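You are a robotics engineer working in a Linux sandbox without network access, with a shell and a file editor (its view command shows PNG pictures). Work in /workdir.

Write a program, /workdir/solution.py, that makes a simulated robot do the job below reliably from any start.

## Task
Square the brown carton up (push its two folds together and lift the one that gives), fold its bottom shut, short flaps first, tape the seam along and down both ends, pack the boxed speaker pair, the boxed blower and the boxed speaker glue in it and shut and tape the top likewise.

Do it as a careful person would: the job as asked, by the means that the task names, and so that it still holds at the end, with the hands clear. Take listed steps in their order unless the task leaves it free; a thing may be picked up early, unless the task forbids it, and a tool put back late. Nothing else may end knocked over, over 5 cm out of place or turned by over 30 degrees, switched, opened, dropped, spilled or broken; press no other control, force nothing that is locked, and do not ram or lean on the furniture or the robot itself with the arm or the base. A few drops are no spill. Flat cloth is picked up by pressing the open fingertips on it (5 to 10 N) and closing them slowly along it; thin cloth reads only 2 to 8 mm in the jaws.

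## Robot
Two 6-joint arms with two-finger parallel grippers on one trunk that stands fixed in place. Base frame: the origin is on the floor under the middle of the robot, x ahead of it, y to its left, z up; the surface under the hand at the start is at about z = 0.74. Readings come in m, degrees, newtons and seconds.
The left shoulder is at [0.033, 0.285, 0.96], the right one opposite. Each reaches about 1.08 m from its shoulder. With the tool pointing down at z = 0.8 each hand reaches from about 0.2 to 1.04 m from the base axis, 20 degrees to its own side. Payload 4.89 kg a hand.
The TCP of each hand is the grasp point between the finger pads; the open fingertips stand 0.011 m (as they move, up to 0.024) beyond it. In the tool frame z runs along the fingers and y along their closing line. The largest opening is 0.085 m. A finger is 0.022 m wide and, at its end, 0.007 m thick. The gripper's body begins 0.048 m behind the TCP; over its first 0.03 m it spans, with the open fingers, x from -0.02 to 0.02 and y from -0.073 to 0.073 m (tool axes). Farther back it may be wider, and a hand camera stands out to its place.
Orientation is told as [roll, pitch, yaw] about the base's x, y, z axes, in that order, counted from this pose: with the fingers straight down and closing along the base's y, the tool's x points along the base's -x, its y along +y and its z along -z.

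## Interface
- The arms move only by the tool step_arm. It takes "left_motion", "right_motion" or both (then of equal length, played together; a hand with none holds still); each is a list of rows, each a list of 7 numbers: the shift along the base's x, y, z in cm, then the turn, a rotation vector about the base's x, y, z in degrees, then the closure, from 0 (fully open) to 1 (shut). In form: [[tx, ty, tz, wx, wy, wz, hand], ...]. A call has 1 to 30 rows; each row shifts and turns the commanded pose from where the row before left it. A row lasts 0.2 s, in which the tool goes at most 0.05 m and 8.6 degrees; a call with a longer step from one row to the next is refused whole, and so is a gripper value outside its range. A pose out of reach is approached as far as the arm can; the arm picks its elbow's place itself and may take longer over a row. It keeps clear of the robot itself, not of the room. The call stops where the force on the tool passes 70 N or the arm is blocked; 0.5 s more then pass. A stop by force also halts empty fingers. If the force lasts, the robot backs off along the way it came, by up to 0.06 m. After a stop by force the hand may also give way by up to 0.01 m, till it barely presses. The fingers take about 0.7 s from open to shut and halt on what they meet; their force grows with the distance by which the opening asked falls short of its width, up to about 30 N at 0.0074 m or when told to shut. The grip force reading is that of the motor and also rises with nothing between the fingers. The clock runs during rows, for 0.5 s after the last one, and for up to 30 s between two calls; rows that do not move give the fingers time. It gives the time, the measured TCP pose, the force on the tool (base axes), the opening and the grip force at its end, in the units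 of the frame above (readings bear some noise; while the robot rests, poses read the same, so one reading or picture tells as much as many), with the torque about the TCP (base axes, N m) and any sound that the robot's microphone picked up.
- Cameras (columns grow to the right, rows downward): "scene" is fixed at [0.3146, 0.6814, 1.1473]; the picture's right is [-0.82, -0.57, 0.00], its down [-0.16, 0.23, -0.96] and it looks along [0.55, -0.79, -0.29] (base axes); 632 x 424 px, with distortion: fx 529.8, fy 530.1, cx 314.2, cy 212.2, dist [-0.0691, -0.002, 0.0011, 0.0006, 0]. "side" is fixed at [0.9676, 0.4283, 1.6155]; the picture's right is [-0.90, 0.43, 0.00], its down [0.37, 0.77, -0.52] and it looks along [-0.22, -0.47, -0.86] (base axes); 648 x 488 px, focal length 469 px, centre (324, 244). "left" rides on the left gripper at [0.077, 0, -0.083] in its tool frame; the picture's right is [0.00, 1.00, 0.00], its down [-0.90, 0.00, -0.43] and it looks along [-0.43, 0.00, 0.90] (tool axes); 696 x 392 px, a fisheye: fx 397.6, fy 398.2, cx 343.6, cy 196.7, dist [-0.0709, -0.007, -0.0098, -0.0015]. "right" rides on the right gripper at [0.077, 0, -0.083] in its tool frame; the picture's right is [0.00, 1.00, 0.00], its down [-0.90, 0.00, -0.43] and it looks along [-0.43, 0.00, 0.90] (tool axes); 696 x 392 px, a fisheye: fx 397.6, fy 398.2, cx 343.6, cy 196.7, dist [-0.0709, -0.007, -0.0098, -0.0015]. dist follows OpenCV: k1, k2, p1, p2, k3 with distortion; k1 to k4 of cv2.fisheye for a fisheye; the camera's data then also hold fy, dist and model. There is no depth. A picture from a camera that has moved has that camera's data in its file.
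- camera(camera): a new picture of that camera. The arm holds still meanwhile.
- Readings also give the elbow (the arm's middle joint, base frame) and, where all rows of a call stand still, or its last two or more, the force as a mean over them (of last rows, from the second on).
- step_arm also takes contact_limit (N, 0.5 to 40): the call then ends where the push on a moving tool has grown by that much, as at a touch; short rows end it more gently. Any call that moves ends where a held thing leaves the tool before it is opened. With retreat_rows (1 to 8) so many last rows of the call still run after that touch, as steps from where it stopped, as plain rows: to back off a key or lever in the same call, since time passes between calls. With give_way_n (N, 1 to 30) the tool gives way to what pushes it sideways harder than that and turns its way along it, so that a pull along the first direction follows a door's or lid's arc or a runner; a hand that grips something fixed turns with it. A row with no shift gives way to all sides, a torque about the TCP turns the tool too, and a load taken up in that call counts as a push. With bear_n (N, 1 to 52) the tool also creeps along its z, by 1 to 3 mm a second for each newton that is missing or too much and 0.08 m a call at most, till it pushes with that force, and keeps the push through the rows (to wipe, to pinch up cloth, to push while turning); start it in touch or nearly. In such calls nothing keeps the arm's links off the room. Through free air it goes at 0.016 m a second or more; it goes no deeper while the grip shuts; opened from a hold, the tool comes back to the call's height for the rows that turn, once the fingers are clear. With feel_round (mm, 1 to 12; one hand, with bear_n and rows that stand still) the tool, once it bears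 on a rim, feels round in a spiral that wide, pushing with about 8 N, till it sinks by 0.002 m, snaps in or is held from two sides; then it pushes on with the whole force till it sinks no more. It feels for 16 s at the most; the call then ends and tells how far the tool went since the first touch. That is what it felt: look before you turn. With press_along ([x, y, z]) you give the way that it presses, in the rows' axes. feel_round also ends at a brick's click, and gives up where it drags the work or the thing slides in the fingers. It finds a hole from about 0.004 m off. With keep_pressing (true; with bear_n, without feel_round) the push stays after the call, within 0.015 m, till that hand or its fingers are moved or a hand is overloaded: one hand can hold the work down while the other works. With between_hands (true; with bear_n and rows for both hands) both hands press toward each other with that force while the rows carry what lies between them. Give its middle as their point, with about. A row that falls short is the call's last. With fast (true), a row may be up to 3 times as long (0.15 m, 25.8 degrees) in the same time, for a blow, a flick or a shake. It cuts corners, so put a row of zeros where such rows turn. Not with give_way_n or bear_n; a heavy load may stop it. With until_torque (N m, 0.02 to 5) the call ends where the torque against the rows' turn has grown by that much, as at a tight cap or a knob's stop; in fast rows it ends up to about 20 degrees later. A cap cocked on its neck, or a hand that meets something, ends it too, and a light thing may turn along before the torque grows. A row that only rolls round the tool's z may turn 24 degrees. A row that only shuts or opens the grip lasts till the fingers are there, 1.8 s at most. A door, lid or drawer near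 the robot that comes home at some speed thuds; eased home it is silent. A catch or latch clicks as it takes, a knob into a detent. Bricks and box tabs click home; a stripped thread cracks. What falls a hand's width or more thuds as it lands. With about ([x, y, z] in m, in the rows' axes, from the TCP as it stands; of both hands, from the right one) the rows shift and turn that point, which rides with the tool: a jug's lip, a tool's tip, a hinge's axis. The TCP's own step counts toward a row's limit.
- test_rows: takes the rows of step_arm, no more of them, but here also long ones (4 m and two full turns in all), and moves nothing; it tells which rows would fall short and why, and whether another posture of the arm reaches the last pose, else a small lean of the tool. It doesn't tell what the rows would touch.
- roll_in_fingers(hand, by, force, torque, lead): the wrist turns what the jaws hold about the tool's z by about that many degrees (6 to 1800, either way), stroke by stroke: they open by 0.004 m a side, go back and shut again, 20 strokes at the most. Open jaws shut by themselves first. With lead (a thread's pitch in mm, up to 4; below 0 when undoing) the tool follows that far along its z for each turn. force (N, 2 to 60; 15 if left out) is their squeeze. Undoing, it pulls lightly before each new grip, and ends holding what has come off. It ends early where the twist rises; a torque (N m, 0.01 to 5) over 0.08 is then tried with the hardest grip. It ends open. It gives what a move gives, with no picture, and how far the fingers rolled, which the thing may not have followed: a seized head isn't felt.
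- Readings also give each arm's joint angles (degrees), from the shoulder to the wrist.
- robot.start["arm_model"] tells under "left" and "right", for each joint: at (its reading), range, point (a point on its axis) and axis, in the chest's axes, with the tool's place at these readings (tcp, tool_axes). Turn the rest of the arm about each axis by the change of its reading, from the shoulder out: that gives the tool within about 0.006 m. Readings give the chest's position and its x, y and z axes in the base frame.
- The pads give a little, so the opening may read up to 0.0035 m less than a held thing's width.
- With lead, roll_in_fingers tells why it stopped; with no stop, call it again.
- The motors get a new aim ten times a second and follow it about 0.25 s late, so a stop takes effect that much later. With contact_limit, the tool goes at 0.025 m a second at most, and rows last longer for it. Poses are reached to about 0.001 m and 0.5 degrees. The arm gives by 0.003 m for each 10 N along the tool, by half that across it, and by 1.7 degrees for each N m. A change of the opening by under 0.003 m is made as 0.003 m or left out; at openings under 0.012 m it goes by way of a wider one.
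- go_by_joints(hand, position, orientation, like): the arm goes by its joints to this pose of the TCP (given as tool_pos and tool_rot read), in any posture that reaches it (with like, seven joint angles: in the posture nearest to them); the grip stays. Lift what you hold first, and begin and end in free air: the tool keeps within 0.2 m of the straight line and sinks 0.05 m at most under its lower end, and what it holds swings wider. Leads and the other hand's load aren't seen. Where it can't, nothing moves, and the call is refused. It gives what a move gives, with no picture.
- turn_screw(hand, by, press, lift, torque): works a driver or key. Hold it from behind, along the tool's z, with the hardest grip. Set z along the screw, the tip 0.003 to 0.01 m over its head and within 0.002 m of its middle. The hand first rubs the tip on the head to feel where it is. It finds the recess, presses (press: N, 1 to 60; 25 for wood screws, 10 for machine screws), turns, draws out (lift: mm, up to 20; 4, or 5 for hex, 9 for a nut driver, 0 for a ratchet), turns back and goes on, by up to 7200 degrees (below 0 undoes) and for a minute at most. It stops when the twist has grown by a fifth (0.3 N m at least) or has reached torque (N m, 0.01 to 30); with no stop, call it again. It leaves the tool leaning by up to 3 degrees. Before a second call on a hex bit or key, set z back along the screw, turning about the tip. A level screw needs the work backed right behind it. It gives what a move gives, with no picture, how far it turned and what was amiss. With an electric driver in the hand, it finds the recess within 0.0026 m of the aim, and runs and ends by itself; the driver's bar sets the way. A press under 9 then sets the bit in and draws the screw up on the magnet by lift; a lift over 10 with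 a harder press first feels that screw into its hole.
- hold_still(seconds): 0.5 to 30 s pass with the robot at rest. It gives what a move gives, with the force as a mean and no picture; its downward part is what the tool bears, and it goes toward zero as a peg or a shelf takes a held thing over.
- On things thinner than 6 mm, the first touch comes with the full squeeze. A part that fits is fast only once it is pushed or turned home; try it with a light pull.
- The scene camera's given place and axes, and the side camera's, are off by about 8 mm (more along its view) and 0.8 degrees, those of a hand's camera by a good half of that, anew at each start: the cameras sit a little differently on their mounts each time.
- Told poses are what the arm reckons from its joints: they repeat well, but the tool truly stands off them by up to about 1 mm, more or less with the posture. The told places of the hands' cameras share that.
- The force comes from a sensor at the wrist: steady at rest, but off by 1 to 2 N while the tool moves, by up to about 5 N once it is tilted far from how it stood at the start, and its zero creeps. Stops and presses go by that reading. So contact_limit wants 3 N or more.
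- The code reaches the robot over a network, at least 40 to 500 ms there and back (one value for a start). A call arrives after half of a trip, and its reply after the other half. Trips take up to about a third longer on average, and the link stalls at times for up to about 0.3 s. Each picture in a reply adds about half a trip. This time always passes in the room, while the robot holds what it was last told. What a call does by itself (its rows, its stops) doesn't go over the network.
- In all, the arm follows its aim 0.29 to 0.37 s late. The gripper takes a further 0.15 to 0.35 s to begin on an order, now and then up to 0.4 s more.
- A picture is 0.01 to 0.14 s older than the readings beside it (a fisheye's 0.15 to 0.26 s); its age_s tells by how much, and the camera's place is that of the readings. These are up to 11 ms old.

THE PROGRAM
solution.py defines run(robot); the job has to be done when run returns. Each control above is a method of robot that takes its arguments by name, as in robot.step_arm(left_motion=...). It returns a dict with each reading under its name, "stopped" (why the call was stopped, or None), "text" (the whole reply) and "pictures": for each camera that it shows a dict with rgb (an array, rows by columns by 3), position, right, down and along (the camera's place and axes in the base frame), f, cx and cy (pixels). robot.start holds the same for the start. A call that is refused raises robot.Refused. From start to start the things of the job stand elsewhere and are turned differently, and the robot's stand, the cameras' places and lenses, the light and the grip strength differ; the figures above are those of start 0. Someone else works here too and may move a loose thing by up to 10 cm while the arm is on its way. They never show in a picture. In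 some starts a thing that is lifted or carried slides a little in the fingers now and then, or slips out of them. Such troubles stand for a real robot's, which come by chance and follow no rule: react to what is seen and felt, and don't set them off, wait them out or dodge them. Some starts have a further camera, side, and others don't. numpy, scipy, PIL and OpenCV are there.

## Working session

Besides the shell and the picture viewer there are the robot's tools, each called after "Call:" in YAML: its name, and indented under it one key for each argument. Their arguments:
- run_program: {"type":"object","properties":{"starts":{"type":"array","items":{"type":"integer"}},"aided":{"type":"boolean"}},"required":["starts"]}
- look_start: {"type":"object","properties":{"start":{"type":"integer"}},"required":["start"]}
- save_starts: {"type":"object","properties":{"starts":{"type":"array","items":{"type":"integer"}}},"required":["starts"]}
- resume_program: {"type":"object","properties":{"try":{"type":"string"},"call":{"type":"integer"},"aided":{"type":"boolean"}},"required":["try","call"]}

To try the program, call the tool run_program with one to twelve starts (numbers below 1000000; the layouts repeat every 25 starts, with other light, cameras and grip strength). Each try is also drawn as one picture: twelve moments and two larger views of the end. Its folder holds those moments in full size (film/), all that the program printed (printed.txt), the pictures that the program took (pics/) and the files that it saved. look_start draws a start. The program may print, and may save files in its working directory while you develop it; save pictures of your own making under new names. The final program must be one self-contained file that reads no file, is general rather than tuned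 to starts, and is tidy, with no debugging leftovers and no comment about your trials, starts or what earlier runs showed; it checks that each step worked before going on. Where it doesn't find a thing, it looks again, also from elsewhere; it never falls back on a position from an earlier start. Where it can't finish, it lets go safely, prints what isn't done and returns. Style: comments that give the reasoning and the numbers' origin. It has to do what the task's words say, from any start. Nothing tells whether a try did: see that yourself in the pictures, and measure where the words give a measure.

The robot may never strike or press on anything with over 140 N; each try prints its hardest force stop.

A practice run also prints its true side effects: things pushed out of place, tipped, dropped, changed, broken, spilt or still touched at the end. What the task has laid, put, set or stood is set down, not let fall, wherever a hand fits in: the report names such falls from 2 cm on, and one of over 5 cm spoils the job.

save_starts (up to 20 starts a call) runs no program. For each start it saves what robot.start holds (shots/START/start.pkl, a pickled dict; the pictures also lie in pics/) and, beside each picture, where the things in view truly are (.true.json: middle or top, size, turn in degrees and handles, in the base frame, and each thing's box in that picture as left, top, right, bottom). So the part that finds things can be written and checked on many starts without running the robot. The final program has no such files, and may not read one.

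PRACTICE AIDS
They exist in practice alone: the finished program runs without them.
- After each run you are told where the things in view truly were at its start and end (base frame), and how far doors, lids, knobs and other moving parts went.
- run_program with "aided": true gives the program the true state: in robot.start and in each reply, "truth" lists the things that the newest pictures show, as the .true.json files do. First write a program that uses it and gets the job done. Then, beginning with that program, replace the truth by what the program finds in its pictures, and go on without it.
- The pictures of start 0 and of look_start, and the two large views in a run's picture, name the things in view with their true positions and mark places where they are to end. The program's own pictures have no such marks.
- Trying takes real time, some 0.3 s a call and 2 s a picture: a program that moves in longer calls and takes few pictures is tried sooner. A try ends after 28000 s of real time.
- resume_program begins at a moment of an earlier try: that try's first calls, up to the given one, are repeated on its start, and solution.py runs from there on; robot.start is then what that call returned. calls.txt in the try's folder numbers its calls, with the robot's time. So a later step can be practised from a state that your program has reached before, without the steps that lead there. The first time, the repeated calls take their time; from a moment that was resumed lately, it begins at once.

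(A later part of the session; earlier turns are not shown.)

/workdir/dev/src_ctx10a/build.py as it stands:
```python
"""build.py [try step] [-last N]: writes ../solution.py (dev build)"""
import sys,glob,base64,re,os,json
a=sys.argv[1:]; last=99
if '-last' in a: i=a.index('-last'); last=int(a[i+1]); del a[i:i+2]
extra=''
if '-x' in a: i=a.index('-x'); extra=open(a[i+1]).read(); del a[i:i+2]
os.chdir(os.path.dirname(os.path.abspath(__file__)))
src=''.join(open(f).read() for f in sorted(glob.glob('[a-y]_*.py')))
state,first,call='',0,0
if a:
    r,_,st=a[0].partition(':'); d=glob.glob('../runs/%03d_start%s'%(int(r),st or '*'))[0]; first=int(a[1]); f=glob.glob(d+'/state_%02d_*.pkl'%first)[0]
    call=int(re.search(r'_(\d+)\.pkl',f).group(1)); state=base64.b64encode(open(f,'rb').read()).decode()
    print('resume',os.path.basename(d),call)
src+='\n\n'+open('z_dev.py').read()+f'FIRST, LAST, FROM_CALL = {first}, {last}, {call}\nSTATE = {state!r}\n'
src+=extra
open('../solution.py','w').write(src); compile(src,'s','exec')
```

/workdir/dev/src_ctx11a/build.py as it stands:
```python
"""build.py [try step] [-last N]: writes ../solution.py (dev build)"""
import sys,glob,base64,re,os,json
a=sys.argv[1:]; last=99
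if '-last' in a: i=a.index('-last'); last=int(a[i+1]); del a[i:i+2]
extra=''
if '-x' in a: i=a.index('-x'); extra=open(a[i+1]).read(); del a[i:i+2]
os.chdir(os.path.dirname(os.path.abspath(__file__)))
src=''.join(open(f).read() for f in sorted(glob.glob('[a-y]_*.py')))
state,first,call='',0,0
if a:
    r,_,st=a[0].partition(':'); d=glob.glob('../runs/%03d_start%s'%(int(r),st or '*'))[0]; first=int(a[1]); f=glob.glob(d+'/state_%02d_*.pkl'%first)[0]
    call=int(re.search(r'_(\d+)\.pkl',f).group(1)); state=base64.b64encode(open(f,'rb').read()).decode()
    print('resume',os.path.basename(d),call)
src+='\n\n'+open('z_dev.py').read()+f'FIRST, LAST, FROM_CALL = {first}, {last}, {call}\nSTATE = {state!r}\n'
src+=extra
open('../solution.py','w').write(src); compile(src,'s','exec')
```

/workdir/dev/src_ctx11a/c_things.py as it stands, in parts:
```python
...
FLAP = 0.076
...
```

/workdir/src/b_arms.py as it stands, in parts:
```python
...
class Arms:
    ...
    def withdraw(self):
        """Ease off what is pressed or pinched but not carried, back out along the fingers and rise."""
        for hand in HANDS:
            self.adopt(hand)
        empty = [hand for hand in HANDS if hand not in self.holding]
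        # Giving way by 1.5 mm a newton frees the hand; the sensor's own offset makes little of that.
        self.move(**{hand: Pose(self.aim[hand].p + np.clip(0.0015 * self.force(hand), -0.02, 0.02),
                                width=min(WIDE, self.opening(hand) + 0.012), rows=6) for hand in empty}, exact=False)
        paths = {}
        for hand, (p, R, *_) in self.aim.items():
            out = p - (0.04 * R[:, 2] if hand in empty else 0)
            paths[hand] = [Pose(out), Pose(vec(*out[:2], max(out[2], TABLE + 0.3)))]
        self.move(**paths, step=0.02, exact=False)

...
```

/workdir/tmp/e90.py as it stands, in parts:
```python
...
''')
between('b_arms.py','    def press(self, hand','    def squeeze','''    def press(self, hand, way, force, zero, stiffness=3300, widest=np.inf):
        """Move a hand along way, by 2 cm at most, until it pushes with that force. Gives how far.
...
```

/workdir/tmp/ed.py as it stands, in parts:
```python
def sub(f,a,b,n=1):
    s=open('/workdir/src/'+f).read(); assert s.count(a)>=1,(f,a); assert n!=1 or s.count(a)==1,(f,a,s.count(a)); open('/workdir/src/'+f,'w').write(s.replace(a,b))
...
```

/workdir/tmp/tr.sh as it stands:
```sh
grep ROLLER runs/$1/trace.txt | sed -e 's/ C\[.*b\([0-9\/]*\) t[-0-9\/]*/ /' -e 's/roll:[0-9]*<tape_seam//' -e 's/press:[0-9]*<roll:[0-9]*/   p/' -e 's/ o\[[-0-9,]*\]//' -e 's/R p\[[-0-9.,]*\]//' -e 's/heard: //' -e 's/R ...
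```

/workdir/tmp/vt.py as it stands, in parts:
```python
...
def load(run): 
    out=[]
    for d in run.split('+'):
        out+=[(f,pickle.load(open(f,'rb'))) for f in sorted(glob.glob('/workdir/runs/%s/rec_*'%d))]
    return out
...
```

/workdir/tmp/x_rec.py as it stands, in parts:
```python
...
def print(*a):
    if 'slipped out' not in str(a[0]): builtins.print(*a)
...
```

```bash
cd /workdir/tmp; cat > e91.py <<'E'
from ed import *
sub('b_arms.py','''            out = p - (0.04 * R[:, 2] if hand in empty else 0)
''','''            out = p - 0.04 * R[:, 2] if hand in empty else p + FLAP * Z
''')
sub('b_arms.py','"""Ease off what is pressed or pinched but not carried, back out along the fingers and rise."""','"""Let go of what is pressed or pinched and back out; lift what is carried clear of the flaps."""')
E
python e91.py; cd ..; python src/build.py 81:84 6 -last 7
```

```text
resume 081_start84 181
```

Call:
resume_program:
  try: "081_start84"
  call: 181
  aided: true

```text
start 84: the program ran to its end; ended at 529 s after 99 calls; force stops 0; side effects: none; picture: runs/082_start84/film.png
truly, at the start (base frame, m): brown carton middle [0.842, -0.074, 0.742], turned -116.0 degrees; boxed speaker pair middle [0.95, 0.233, 0.755], turned -80.0 degrees; brown carton inside top [0.802, -0.055, 0.818], turned -116.0 degrees; boxed blower middle [0.799, 0.193, 0.755], turned -79.0 degrees; boxed speaker glue middle [0.652, 0.038, 0.758], turned -104.0 degrees; brown carton right bottom flap middle [0.684, -0.202, 0.744], turned to -0.0 degrees (shut 90.0, open 0.0); brown carton back bottom flap middle [0.696, -0.169, 0.751], turned to 0.0 degrees (shut 90.0, open 0.0); brown carton back wall middle [0.776, -0.209, 0.751], turned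 to 178.0 degrees (shut 90.0, open 0.0); brown carton back top flap middle [0.855, -0.248, 0.751], turned to 0.0 degrees (shut 90.0, open 0.0); brown carton front bottom flap middle [0.763, -0.035, 0.742], turned to 0.0 degrees (shut 90.0, open 0.0); brown carton left bottom flap middle [0.782, -0.005, 0.748], turned to 0.0 degrees (shut 90.0, open 0.0); brown carton left wall middle [0.858, -0.043, 0.748], turned to 2.0 degrees (shut 90.0, open 0.0)
truly, at the end (base frame, m): brown carton middle [0.664, -0.125, 0.866], turned -19.0 degrees; boxed speaker pair middle [0.922, 0.239, 0.755], turned -80.0 degrees; brown carton inside top [0.688, -0.052, 0.911], turned -19.0 degrees; boxed blower middle [0.799, 0.193, 0.755], turned -79.0 degrees; boxed speaker glue middle [0.663, 0.188, 0.758], turned -104.0 degrees; brown carton left bottom flap middle [0.621, -0.031, 0.912], turned to 91.5 degrees (shut 90.0, open 0.0); brown carton left wall middle [0.586, -0.017, 0.866], turned to 87.4 degrees (shut 90.0, open 0.0); brown carton back bottom flap middle [0.707, -0.018, 0.917], turned to 90.3 degrees (shut 90.0, open 0.0); brown carton front bottom flap middle [0.676, -0.089, 0.917], turned to 90.1 degrees (shut 90.0, open 0.0); brown carton back wall middle [0.72, 0.018, 0.866], turned to 92.6 degrees (shut 90.0, open 0.0); brown carton left top flap middle [0.586, -0.017, 0.782], turned to 0.0 degrees (shut 90.0, open 0.0); brown carton back top flap middle [0.719, 0.017, 0.778], turned to 2.0 degrees (shut 90.0, open 0.0); brown carton front top flap middle [0.664, -0.124, 0.778], turned to 0.8 degrees (shut 90.0, open 0.0)
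truly, parts that move: brown carton right bottom flap turns from 90 (shut) to 0 (open) degrees: -0 at the start, -0 to 100.4 on the way, 90 at the end; brown carton back bottom flap turns from 90 (shut) to 0 (open) degrees: 0 at the start, -0.7 to 90.5 on the way, 90.3 at the end; brown carton back wall turns from 90 (shut) to 0 (open) degrees: 178 at the start, 45 to 178 on the way, 92.6 at the end; brown carton back top flap turns from 90 (shut) to 0 (open) degrees: 0 at the start, 0 to 2.4 on the way, 2 at the end; brown carton front bottom flap turns from 90 (shut) to 0 (open) degrees: 0 at the start, -1.5 to 90.3 on the way, 90.1 at the end; brown carton left bottom flap turns from 90 (shut) to 0 (open) degrees: 0 at the start, 0 to 166 on the way, 91.5 at the end; brown carton left wall turns from 90 (shut) to 0 (open) degrees: 2 at the start, 2 to 135 on the way, 87.4 at the end; brown carton left top flap turns from 90 (shut) to 0 (open) degrees: 0 at the start, 0 to 0 on the way, 0 at the end
[192] grip tape gun (-0.055 -0.018 0.026 40.8) was (-0.054 -0.018 0.028 33) true (-0.056 -0.017 0.027 40.4)
[280] 6@181 t=529 C[0.664,-0.125,0.866] y-19 t90 a87 b90/90/90/92 t1/0/2/-0
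```

```bash
cd /workdir; sh tmp/tr.sh 082_start84 | grep -v " p F" | head -50
```

```text
213 :1484 F[2,0,-6] w0.022 [127,-1,-45] seam +0 lean 40.3/40.8 gz 26/26 gf 25
215 :1484 F[3,-1,-8] w0.022 rip [127,-1,-33] seam +0 lean 40.4/40.8 gz 26/26 gf 25
217 :1484 F[3,-1,-7] w0.022 [125,-2,-19] seam -0 lean 40.3/40.8 gz 26/26 gf 24
219 :1484 F[3,-1,-7] w0.023 rip [125,-3,-5] seam -0 lean 39.8/40.8 gz 26/26 gf 25
220 :1490 F[2,0,-5] w0.023 rip [120,-2,7] seam +0 lean 40.0/40.8 gz 26/26 gf 24
221 :1492 F[-1,2,-2] w0.022 [104,-1,14] seam +0 lean 40.2/40.8 gz 25/26 gf 25
222 :1496 F[-1,1,-1] w0.022 [92,0,14] seam +0 lean 40.2/40.8 gz 26/26 gf 25
225 :1496 F[-1,1,1] w0.022 rip,rip [47,2,14] seam +1 lean 40.3/40.8 gz 26/26 gf 25
226 :1496 F[0,0,2] w0.022 rip [7,3,14] seam +1 lean 40.1/40.8 gz 26/26 gf 25
234 :1508 F[-1,0,1] w0.022 rip [-17,2,14] seam +2 lean 39.4/40.8 gz 26/26 gf 25
235 :1508 F[-2,1,-2] w0.022 rip,rip [-49,4,13] seam +2 lean 39.6/40.8 gz 26/26 gf 25
238 :1508 F[-2,0,-4] w0.022 rip [-75,2,13] seam +2 lean 38.9/40.8 gz 27/26 gf 25
243 :1508 F[-3,0,-3] w0.022 rip,rip [-102,5,15] seam +3 lean 39.7/40.8 gz 26/26 gf 25
246 :1510 F[-6,2,-4] w0.022 [-122,6,4] seam +3 lean 39.4/40.8 gz 26/26 gf 25
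247 :1511 F[-2,1,-8] w0.022 [-128,4,-3] seam +3 lean 38.9/40.8 gz 26/26 gf 24
248 :1512 F[-3,1,-7] w0.022 [-130,4,-5] seam +3 lean 38.9/40.8 gz 26/26 gf 25
250 :1518 F[-3,1,-7] w0.022 [-126,5,-9] seam +3 lean 39.4/40.8 gz 26/26 gf 25
253 :1518 F[-7,3,-7] w0.022 rip [-126,0,-25] seam +3 lean 37.7/40.8 gz 26/26 gf 24
255 :1518 F[-8,3,-7] w0.023 [-126,-1,-34] seam +2 lean 37.2/40.8 gz 26/26 gf 25
256 :1518 F[-9,3,-7] w0.023 rip [-126,1,-38] seam +2 lean 37.6/40.8 gz 26/26 gf 25
257 :1524 F[-2,1,-7] w0.022 [-128,-1,-33] seam +2 lean 37.4/40.8 gz 26/26 gf 24
258 :1524 F[-4,3,-7] w0.022 snap [-129,1,-33] seam +2 lean 38.0/40.8 gz 26/26 gf 24
```

```bash
cd /workdir; cp -r src dev/src_ctx11b; cat runs/077_start21/printed.txt; ls shots | tr '\n' ' '; python - <<'E'
import pickle,glob,json,numpy as np
for f in sorted(glob.glob('runs/077_start21/rec_*'))[:7]:
    r=pickle.load(open(f,'rb'))
    if 'red tape gun' in r['truth']: print(f, r['truth']['red tape gun']); break
s=pickle.load(open('shots/21/start.pkl','rb'))
for j in s['arm_model']['right']['joints'] if 'joints' in s['arm_model']['right'] else s['arm_model']['right'].items(): print(j)
print(s['chest position'], s['chest axes'])
E
```

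```text
[33] gun 1.24 -0.40 h49 r-0 p-0 n 11
[33] table (44 0.300 -0.150) C (0.765 -0.077 35.7) G (1.236 -0.395 49.0)
[105] find (lying (0.583 0.035 49.4) 2.2 (0.684 -0.194 -0.068 0.108)) n 4 GUESS (0.592 0.082 35.7)
[208] at take_gun:1393 move:221 split:289 C[0.665,-0.126,0.866] y-19 t90 a87 b49/89/53/94 t1/0/1/-0
Trouble: [ 1.21 -0.45  0.77] is too far for the right hand
[214] at take_gun:1393 move:221 split:289 C[0.665,-0.126,0.866] y-19 t90 a87 b49/89/53/94 t1/0/1/-0
Trouble: [ 1.21 -0.45  0.77] is too far for the right hand
[220] at take_gun:1393 move:221 split:289 C[0.665,-0.126,0.866] y-19 t90 a87 b49/89/53/94 t1/0/1/-0
Trouble: [ 1.21 -0.45  0.77] is too far for the right hand
[226] at take_gun:1393 move:221 split:289 C[0.665,-0.126,0.866] y-19 t90 a87 b49/89/53/94 t1/0/1/-0
Trouble: [ 1.21 -0.45  0.77] is too far for the right hand
[228] FAILED the tape does not go on (tape:1753)
[228] 0@0 1@33 2@90 3@139 4@163 5@171 6@204 t=418 C[0.665,-0.126,0.866] y-19 t90 a87 b49/89/53/94 t1/0/1/-0
0 1 10 11 12 13 14 15 16 17 18 19 2 20 21 22 23 24 3 4 5 6 7 8 9 ('at', [-11.06, 11.72, 0.0, 96.44, 108.22, 89.98, -11.01])
('range', [[-170.0, 170.0], [-95.0, 112.0], [0.0, 0.0], [2.0, 164.0], [-66.0, 273.0], [-170.0, 170.0], [-175.0, 175.0]])
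('point', [[0.06, -0.42, 0.0], [0.0865, -0.2846, 0.0], [0.0865, -0.2846, 0.0], [0.1461, -0.4297, 0.4161], [0.5116, -0.5011, 0.294], [0.536, -0.3765, 0.294], [0.6343, -0.3957, 0.1941]])
('axis', [[0.0, 0.0, 1.0], [0.1918, 0.9814, 0.0], [0.0, 0.0, 0.0], [0.1918, 0.9814, 0.0], [-0.1918, -0.9814, 0.0], [-0.9814, 0.1918, -0.0011], [0.0012, 0.0002, -1.0]])
('slides', [False, False, False, False, False, False, False])
('tcp', [0.6344, -0.3956, 0.052])
('tool_axes', [[-1.0, 0.0009, -0.0012], [0.0009, 1.0, 0.0002], [0.0012, 0.0002, -1.0]])
[-0.0, -0.0001, 0.96] [[1.0, -0.0002, 0.0], [0.0002, 1.0, 0.0], [0.0, 0.0, 1.0]]
```

View /workdir/runs/077_start21/film.png

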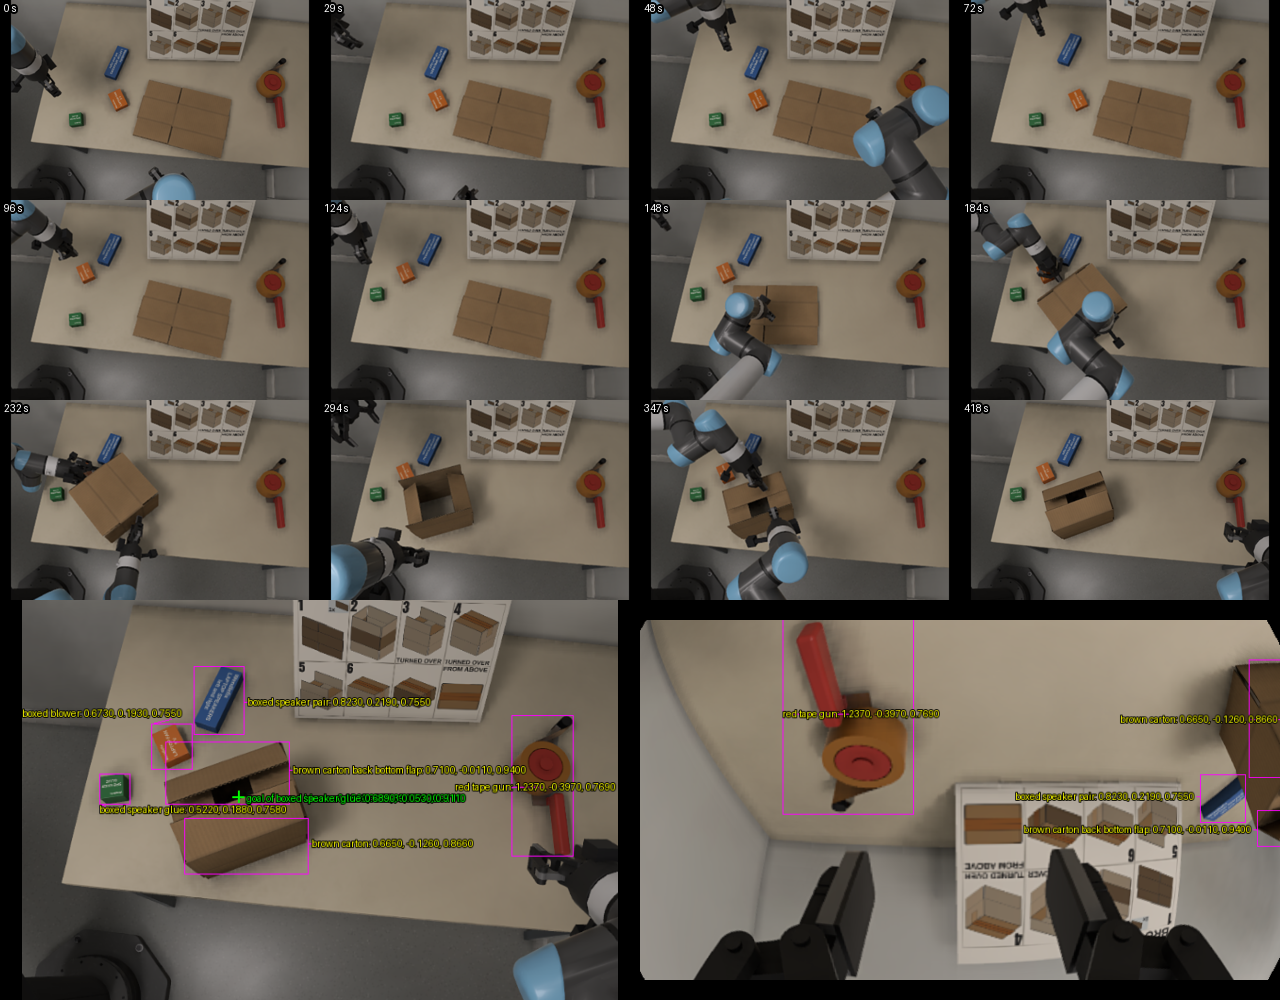

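```bash
cd /workdir; cat src/a_base.py src/d_see.py; sed -n 1,120p src/e_eyes.py
```

```text
"""Squares up a flat carton, tapes its bottom, packs three boxes into it and tapes its top."""
import contextlib
import itertools
import math
import re
from collections import namedtuple

import cv2
import numpy as np
from scipy.spatial.transform import Rotation

# ---------------------------------------------------------------------------------------------
# Geometry. Lengths are in metres, angles in degrees, forces in newtons.
# ---------------------------------------------------------------------------------------------

X, Y, Z = np.eye(3)
TABLE = 0.74  # height of the table top, from the robot's description


class Trouble(Exception):
    """A step did not go as planned. Whoever catches it looks again before going on."""


class Lost(Exception):
    """The job cannot go on."""


def vec(*values):
    return np.array(values, float)


def norm(v):
    return np.linalg.norm(v, axis=-1)


def unit(v):
    return v / norm(v)[..., None]


def sin(angle):
    return math.sin(math.radians(angle))


def cos(angle):
    return math.cos(math.radians(angle))


def bearing(v):
    return math.degrees(math.atan2(v[1], v[0]))


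def nearest_angle(angle, like, period):
    """The one of angle + k * period that lies nearest to like."""
    return (angle - like + period / 2) % period - period / 2 + like


def rotation(rotation_vector):
    return Rotation.from_rotvec(rotation_vector, degrees=True).as_matrix()


def rot(axis, angle):
    return rotation(axis * angle)


def turn_between(R0, R1):
    return Rotation.from_matrix(R1 @ R0.T).as_rotvec(degrees=True)


def blend(a, b, share):
    return a + (b - a) * share


# ---------------------------------------------------------------------------------------------
# Seeing. Things are told by colour and placed by fitting their outlines to the hands' pictures.
# ---------------------------------------------------------------------------------------------

# A hand camera's place in the tool frame, and its right, down and along axes there.
CAMERA_AT = vec(0.077, 0, -0.083)
CAMERA_AXES = Rotation.from_matrix(np.column_stack([Y, (-0.903, 0, -0.43), (-0.43, 0, 0.903)])).as_matrix()

# Colours are told by tint: log(red / blue) and log(red / green), less the table's. Shade and the
# camera's colour cast drop out of that. Tape has the card's hue, only stronger.
TINTS = {'card': vec(0.33, 0.15), 'tape': vec(0.8, 0.36), 'handle': vec(1.1, 1.1), 'floor': vec(-0.18, -0.06),
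         'speaker pair': vec(-0.79, -0.34), 'blower': vec(1.0, 0.48), 'speaker glue': vec(-0.27, -0.52)}


class Camera:
    """What is learnt about a hand camera: the table's tint in it, and how it truly sits on its mount."""

    def __init__(self):
        self.table_tint = np.zeros(2)
        self.fault = np.zeros(6)  # shift (m) and turn (degrees), in its own axes

    def learn_tint(self, pictures):
        """The table is the brighter half of what lies where the robot works."""
        points = grid(np.arange(0.68, 1, 0.005), np.arange(-0.6, 0.3, 0.005), TABLE)
        tints = np.vstack([p.sample(p.raw_tint, p.pixels(points)) for p in pictures])
        brightness = np.vstack([p.sample(p.brightness, p.pixels(points)) for p in pictures])
        shown = np.isfinite(tints[..., 0])
        self.table_tint = np.median(tints[shown & (brightness > np.median(brightness[shown]))], axis=0)


class Picture:
    def __init__(self, data, camera):
        self.camera = camera
        self.origin = vec(*data['position'])
        self.axes = Rotation.from_matrix(np.column_stack([data[k] for k in ('right', 'down', 'along')])).as_matrix()
        self.focal, self.centre, self.dist = vec(data['f'], data['fy']), vec(data['cx'], data['cy']), data['dist']
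        light = np.log(cv2.GaussianBlur(data['rgb'].astype(np.float32), (0, 0), 0.8) + 4)
        self.brightness = light[..., 1]
        self.raw_tint = light[..., :1] - light[..., :0:-1]
        self.raw_tint[self.hidden()] = np.nan
        self.likenesses = {}

    def hidden(self):
        """Where the hand's own open fingers are, and the lens's dark corners."""
        rows, columns = np.indices(self.brightness.shape)
        mask = (np.hypot(columns - self.centre[0], rows - self.centre[1]) > 0.94 * self.focal[0]).astype(np.uint8)
        for side in (1, -1):
            for corner, size in (((-0.013, 0.039, -0.04), (0.026, 0.024, 0.053)),
                                 ((-0.02, 0.025, -0.06), (0.04, 0.053, 0.04))):
                seen = (block(vec(*corner), *np.diag(size)) * vec(1, side, 1) - CAMERA_AT) @ CAMERA_AXES
                cv2.fillConvexPoly(mask, cv2.convexHull(self.project(seen).round().astype(np.int32)), 1)
        return mask > 0

    def hide(self, thing):
        """Leave out what a thing covers, so that its colours are not taken for another's."""
        self.raw_tint[cv2.dilate(self.outline(thing.solids())[0], np.ones((9, 9))) > 0] = np.nan
        self.likenesses = {}

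    def project(self, seen):
        """Pixels of points given in the camera's axes, by OpenCV's fisheye model."""
        radius = np.hypot(seen[..., 0], seen[..., 1]) + 1e-12
        angle = np.arctan2(radius, seen[..., 2])
        bent = angle * np.polyval([*self.dist[::-1], 1], np.minimum(angle ** 2, 1.6))
        return seen[..., :2] * (bent / radius)[..., None] * self.focal + self.centre

    def pixels(self, points, fault=None):
        fault = self.camera.fault if fault is None else fault
        return self.project(((points - self.origin) @ self.axes - fault[:3]) @ rotation(fault[3:]))

    def likeness(self, colours):
        """For each pixel, from -1 to 1, whether it has one of the colours; not a number if hidden."""
        if colours not in self.likenesses:
            tint, maps = self.raw_tint - self.camera.table_tint, []
            for colour in colours:
                pure = TINTS[colour] / (TINTS[colour] @ TINTS[colour])
                strength, off_hue = tint @ pure, np.abs(tint @ vec(-pure[1], pure[0]))
                # Shade and gloss leave over half of the strength, and shift the hue a little.
                maps.append(np.minimum(4 * (strength - 0.55), 10 * (0.15 + 0.15 * strength - off_hue)))
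            self.likenesses[colours] = np.clip(np.max(maps, axis=0), -1, 1).astype(np.float32)
        return self.likenesses[colours]

    @staticmethod
    def sample(image, pixels):
        """An image's values at a table of pixels."""
        return cv2.remap(image, pixels.astype(np.float32), None, cv2.INTER_LINEAR, borderValue=(np.nan,) * 3)

    def outline(self, solids):
        """The solids' contours: the mask that they cover, and points along them about 5 pixels apart.

        A point is given as two vertices and the share of the way between them.
        """
        vertices = np.vstack(solids)
        rays, pixels = vertices - self.origin, self.pixels(vertices)
        ahead = unit(rays.mean(0))
        right = unit(np.cross(self.axes[:, 1], ahead))
        flat = rays @ np.column_stack([right, np.cross(ahead, right)]) / np.maximum(rays @ ahead, 0.01)[:, None]
        cover, contours, first = np.zeros(self.brightness.shape, np.float32), [], 0
        for solid in solids:
            hull = first + cv2.convexHull(flat[first:first + len(solid)].astype(np.float32), returnPoints=False)[:, 0]
            following = np.roll(hull, -1)
            counts = 1 + (norm(pixels[following] - pixels[hull]) / 5).astype(int)
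            shares = np.concatenate([np.arange(count) / count for count in counts])
            contours.append((hull.repeat(counts), following.repeat(counts), shares[:, None]))
            polygon = self.pixels(points_of(vertices, contours[-1]))
            cv2.fillPoly(cover, [(8 * polygon).round().astype(np.int32)], 1, shift=3)
            first += len(solid)
        return cover, [np.concatenate(part) for part in zip(*contours)]

    def find_edges(self, thing, reach):
        """Seek the edge of a thing's colours up to reach pixels to either side of its silhouette.

        Gives the silhouette's points that are in view, their outward normals, and how far out the
        edge lies from each (not a number where there is none).
        """
        solids = thing.solids()
        vertices, (cover, (i, j, share)) = np.vstack(solids), self.outline(solids)
        for screen in thing.screens(self.origin):
            cover[self.outline([screen])[0] > 0] = np.nan
        pixels = self.pixels(points_of(vertices, (i, j, share)))
        normals = (self.pixels(points_of(vertices, (i, j, share + 0.01))) - pixels)[:, ::-1] * (1, -1)
        normals /= norm(normals)[:, None] + 1e-12

        def across(image, offsets):
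            return self.sample(image, pixels[:, None] + normals[:, None] * np.reshape(offsets, (-1, 1)))

        offsets = np.arange(-reach, reach + 0.1, 0.5)
        likeness = self.likeness(thing.colours)
        step = across(likeness, offsets - 2.5) - across(likeness, offsets + 2.5)
        sharpness = norm(across(self.raw_tint, offsets - 1) - across(self.raw_tint, offsets + 1))
        merit = np.nan_to_num((step > 1) * sharpness) * np.exp(-(offsets / reach) ** 2 / 2)
        found = np.where(merit.max(1) > 0, offsets[merit.argmax(1)], np.nan)
        free = (across(cover, (-3, 2.5, 5)).round() == (1, 0, 0)).all(1) & np.isfinite(step[:, len(offsets) // 2])
        free &= np.minimum(vertices[i, 2], vertices[j, 2]) > thing.dull_below
        return (i[free], j[free], share[free]), normals[free], found[free]


def points_of(vertices, contour):
    i, j, share = contour
    return blend(vertices[i], vertices[j], share)


def overlap(pictures, thing):
    """How many more pixels of its colours than of others a thing covers."""
    solids = thing.solids()
    return sum(np.nansum(picture.outline(solids)[0] * picture.likeness(thing.colours)) for picture in pictures)


def grid(xs, ys, z):
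    return np.stack(np.meshgrid(xs, ys, [z], indexing='ij'), -1)[:, :, 0]


def inner_points(thing):
    """Points spread through a thing, most of them just inside its edges, that are not screened from above."""
    points = np.vstack([blend((solid[:, None] + solid).reshape(-1, 3) / 2, solid.mean(0), 0.08)
                        for solid in (s[::1 if len(s) == 8 else 5] for s in thing.solids())])
    cell = np.ptp(points, axis=0).max() / 12
    points = points[np.unique((points / cell).round(), axis=0, return_index=True)[1]]
    for screen in thing.screens(points.mean(0) + Z):
        polygon = screen[:, :2].astype(np.float32)
        points = points[[cv2.pointPolygonTest(polygon, tuple(point[:2]), True) < -0.008 for point in points]]
    return points


def fill(pictures, points, colours):
    """For each row of points, how well they fall on the colours in the pictures (at best 1)."""
    return np.mean([np.nan_to_num(picture.sample(picture.likeness(colours), picture.pixels(points))).mean(1)
                    for picture in pictures], axis=0)


def search(pictures, things):
    """Of the things, put anywhere on the table, the eight at most that cover their colours best."""
    spots = grid(np.arange(0.4, 1.35, 0.012), np.arange(-0.9, 0.7, 0.012), 0).reshape(-1, 3)
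    found = []
    for thing in things:
        points, entries, middles = inner_points(thing._replace(place=ORIGIN)), [], []
        for heading in thing.place.heading + np.arange(-thing.period / 2, thing.period / 2, 10):
            turned = points @ rot(Z, heading).T
            rough = fill(pictures, spots[:, None] + turned[::len(points) // 5], thing.colours)
            likely = spots[np.argsort(-rough)[:100]]
            entries += [(score, Place(*spot[:2], heading), spot + turned.mean(0))
                        for score, spot in zip(fill(pictures, likely[:, None] + turned, thing.colours), likely)]
        for score, place, middle in sorted(entries, key=lambda entry: -entry[0]):
            if score > 0 and len(middles) < 4 and all(norm(middle - other) > 0.04 for other in middles):
                middles.append(middle)
                found.append((score, thing._replace(place=place)))
    return [thing for _, thing in sorted(found, key=lambda entry: -entry[0])[:8]]


class Fit(namedtuple('Fit', 'thing match points')):
    """points: how many of the outline's lie on an edge; match: their share of those in view."""

    @property
    def sound(self):
        return self.match >= self.thing.least_match and self.points >= self.thing.least_points


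def fit(pictures, thing, cameras=()):
    """Adjust a thing until its silhouette lies on the edges in the pictures.

    The faults of the given cameras are adjusted along with it. So is one common swell of the
    outline, as blur moves an edge about half a pixel toward its darker side.
    """
    values, spreads = thing.unknowns()
    count = len(values)
    expected = np.concatenate([values, np.zeros(6 * len(cameras)), [-0.5]])
    spreads = np.concatenate([spreads, ([0.004] * 3 + [0.45] * 3) * len(cameras), [0.4]])
    guess = np.concatenate([values, *[camera.fault for camera in cameras], expected[-1:]])
    for reach in (16, 12, 8, 6, 4, 3, 3):
        thing = thing.adjusted(guess[:count])
        vertices = np.vstack(thing.solids())
        nudged = [np.vstack(thing.adjusted(guess[:count] + nudge).solids())
                  for nudge in 0.01 * np.diag(spreads[:count])]
        slopes, misses = [], []
        for picture in pictures:
            contour, normals, found = picture.find_edges(thing, reach)
            points = points_of(vertices, contour)
            pixels = picture.pixels(points)
            moved = [picture.pixels(points_of(other, contour)) for other in nudged]
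            for camera in cameras:
                moved += [picture.pixels(points, camera.fault + nudge) if camera is picture.camera else pixels
                          for nudge in 0.01 * np.diag(spreads[count:count + 6])]
            moved.append(pixels + 0.01 * spreads[-1] * normals)
            slopes.append(100 * ((np.array(moved) - pixels) * normals).sum(-1).T)
            misses.append(found - guess[-1])
        slopes, misses = np.vstack(slopes), np.nan_to_num(np.concatenate(misses), nan=99)
        change = np.zeros(len(guess))
        for _ in range(4):
            # Tukey's weights. Neighbouring points err alike, so each counts for a quarter.
            weights = np.maximum(0, 1 - ((misses - slopes @ change) / reach) ** 2) ** 2 / 4
            change = np.linalg.solve(slopes.T * weights @ slopes + np.eye(len(guess)),
                                     slopes.T @ (weights * misses) + (expected - guess) / spreads)
        guess = guess + change * spreads
        for camera, fault in zip(cameras, guess[count:-1].reshape(-1, 6)):
            camera.fault = fault
    on_edge = np.abs(misses - slopes @ change) < 2
    return Fit(thing.adjusted(guess[:count]), on_edge.sum() / max(1, len(on_edge)), on_edge.sum())


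def settle(pictures, thing):
    """Fit a thing, and go on to a variant of it for as long as one covers its colours clearly better."""
    best = fit(pictures, thing)
    if isinstance(thing, Box):
        # Its variants differ so little that they must be fitted before they can be compared.
        fits = [fit(pictures, variant) for variant in best.thing.variants()]
        return max(best, *fits, key=lambda other: other.points * overlap(pictures, other.thing))
    for _ in range(4):
        variant = max(best.thing.variants(), key=lambda other: overlap(pictures, other), default=None)
        if not variant or overlap(pictures, variant) < overlap(pictures, best.thing) + 200:
            break
        best = fit(pictures, variant)
    return best


def recognise(pictures, guesses, fallen=()):
    """What fits best of the guesses, or else of their like anywhere on the table.

    Gives None if nothing does, and besides what is most worth a closer look.
    """
    searches = (search(pictures, things) for things in fallen or [guesses])
    for candidates in itertools.chain([[guess for guess in guesses if guess.place != ORIGIN]], searches):
        fits = [settle(pictures, candidate) for candidate in candidates]
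        # Of two that fit alike, the earlier is the likelier.
        ranked = [(f.match - 0.02 * rank, f.thing) for rank, f in enumerate(fits) if f.sound]
        if ranked:
            return (max(ranked, key=lambda entry: entry[0])[1],) * 2
    return None, next(iter(candidates), None)


class Table(namedtuple('Table', 'angle near left')):
    """The table's near and left edges, in axes turned by angle."""

    def margin(self, points):
        """How far points lie inside both edges."""
        along, across = np.moveaxis(points @ rot(Z, self.angle)[:2, :2], -1, 0)
        return np.minimum(along - self.near, self.left - across)

    def place(self, y, depth):
        """The place at y that lies depth inside the near edge and heads straight onto the table."""
        return Place((self.near + depth - y * sin(self.angle)) / cos(self.angle), y, self.angle)


def find_table(pictures):
    """The corner of the plan view that takes in the most table and the least floor."""
    steps, floor = np.arange(-1.3, 1.3, 0.01), TINTS['floor']
    best = (-np.inf, None)
    for angle in range(-60, 61, 2):
        points = grid(steps[110:], steps, TABLE) @ rot(Z, angle).T
        tints = np.array([p.sample(p.raw_tint, p.pixels(points)) - p.camera.table_tint for p in pictures])
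        # What has a strong colour may lie on the table or beyond it, and counts for neither.
        votes = np.where(norm(tints) < 0.3, np.clip(2 - 4 * tints @ floor / (floor @ floor), -1, 1), 0)
        worked_on = (np.abs(points[..., :2] - (0.7, 0.05)) < (0.35, 0.65)).all(-1)
        sums = (np.sign(votes.sum(0)) * worked_on)[::-1].cumsum(0)[::-1].cumsum(1)
        i, j = np.unravel_index(sums.argmax(), sums.shape)
        best = max(best, (sums[i, j], Table(angle, steps[110 + i], steps[j])))
    return best[1]


def view(eye, target, spin=0):
    """The open hand's pose that has its camera at eye and looking at target, the fingers beyond it."""
    along = unit(target - eye)
    right = unit(np.cross(Z, along))
    R = np.column_stack([right, np.cross(along, right), along]) @ rot(Z, spin) @ CAMERA_AXES.T
    return Pose(eye - R @ CAMERA_AT, R, WIDE)


class Eyes:
    """Looks with the cameras of the hands, which can be brought close and calibrated."""

    def __init__(self, arms):
        self.arms = arms
        self.cameras = {hand: Camera() for hand in HANDS}
        self.scenery = {}  # the standing carton and the gun, as last seen

    def shoot(self, **poses):
        """Bring the hands to poses and take a picture with each that is empty."""
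        self.arms.move(exact=False, **poses)
        self.arms.rest()
        return [Picture(self.arms.robot.camera(camera=hand)['pictures'][hand], self.cameras[hand])
                for hand in poses if hand not in self.arms.holding]

    def free(self, **poses):
        return {hand: pose for hand, pose in poses.items() if hand not in self.arms.holding}

    def overview(self, lean=0):
        """Pictures of the whole table. The second pair shows what the fingers hide in the first."""
        return (self.shoot(**self.free(left=aloft(0.6, 0.22, 1.1, 0, lean), right=aloft(0.6, -0.42, 1.1, 0, lean)))
                + self.shoot(**self.free(left=aloft(0.76, 0.2, 1.08, -50, lean),
                                         right=aloft(0.74, -0.52, 1.08, 60, lean))))

    def close_up(self, thing):
        """Pictures from about 0.4 m: of the carton with both hands, of the rest with the hand that takes it."""
        target = middle_of(thing)
        if isinstance(thing, Carton):
            Q = rot(Z, 0 if thing.stance == 'lying' else -22)
            return self.shoot(**self.free(left=view(target + Q @ vec(-0.2, 0.25, 0.35), target),
                                          right=view(target + Q @ vec(-0.15, -0.26, 0.35), target)))
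        if isinstance(thing, Box):
            # From straight above it glares. From one side only, it looks much the same lying on its side.
            out = outward('left', target)
            offsets = [-0.15 * out, 0.19 * np.cross(Z, out) - 0.1 * out][:2 if thing.dropped else 1]
            return [self.shoot(left=view(target + offset + 0.33 * Z, target))[0] for offset in offsets]
        eye = target - 0.15 * outward('right', target) + 0.35 * Z
        pictures = self.shoot(right=view(np.maximum(eye, (0, -0.6, 0)), target))
        if not thing.is_flat or target[1] > -0.35:
            # It has fallen, and may lie at any slant or behind the carton.
            pictures += self.shoot(right=view(target + vec(-0.04, -0.2 if target[1] > -0.35 else 0.2, 0.33), target))
        return pictures

    def pick_out(self, pictures, guesses, fallen=()):
        # Tape, card in shade and the blower's box are too much alike to be told by colour.
        name = guesses[0].name
        for other in self.scenery.values():
            if name in ('tape gun', 'blower') and other.name != name:
                for picture in pictures:
                    picture.hide(other)
        found, likeliest = recognise(pictures, guesses, fallen)
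        if isinstance(found, Gun) or isinstance(found, Carton) and found.stance != 'lying':
            self.scenery[name] = found
        return found, likeliest

    def find(self, *guesses):
        """A thing as seen from close by. If it is not as guessed, the whole table is searched."""
        aim, leans = guesses[0].place != ORIGIN and guesses[0], itertools.cycle((20, 0))
        for count in range(8):
            pictures = self.close_up(aim) if aim else self.overview(next(leans))
            found, likeliest = self.pick_out(pictures, guesses, guesses[0].fallen()[:1 if count < 2 else 2])
            if found and aim and norm(middle_of(found) - middle_of(aim)) < 0.04:
                return found
            aim, guesses = found if aim else likeliest, (found, *guesses) if found else guesses
        raise Lost(f'the {guesses[0].name} is not to be seen')

    def survey(self):
        """The table, the flat carton, the gun and the boxes."""
        for lean in (0, 20, 0):
            pictures = self.overview(lean)
            for camera in self.cameras.values():
                camera.learn_tint([picture for picture in pictures if picture.camera is camera])
            candidates = search(pictures, [Carton('lying', ORIGIN, FLAT)])
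            if candidates:
                carton = fit(pictures, candidates[0]).thing
                pictures += self.circle(carton)
                carton, match, _ = fit(pictures, carton, self.cameras.values())
                if match > 0.85:
                    break
        else:
            raise Lost('the flat carton is not to be seen')
        table = find_table(pictures)
        gun, *boxes = [self.pick_out(pictures, [thing])[0] or self.find(thing)
```

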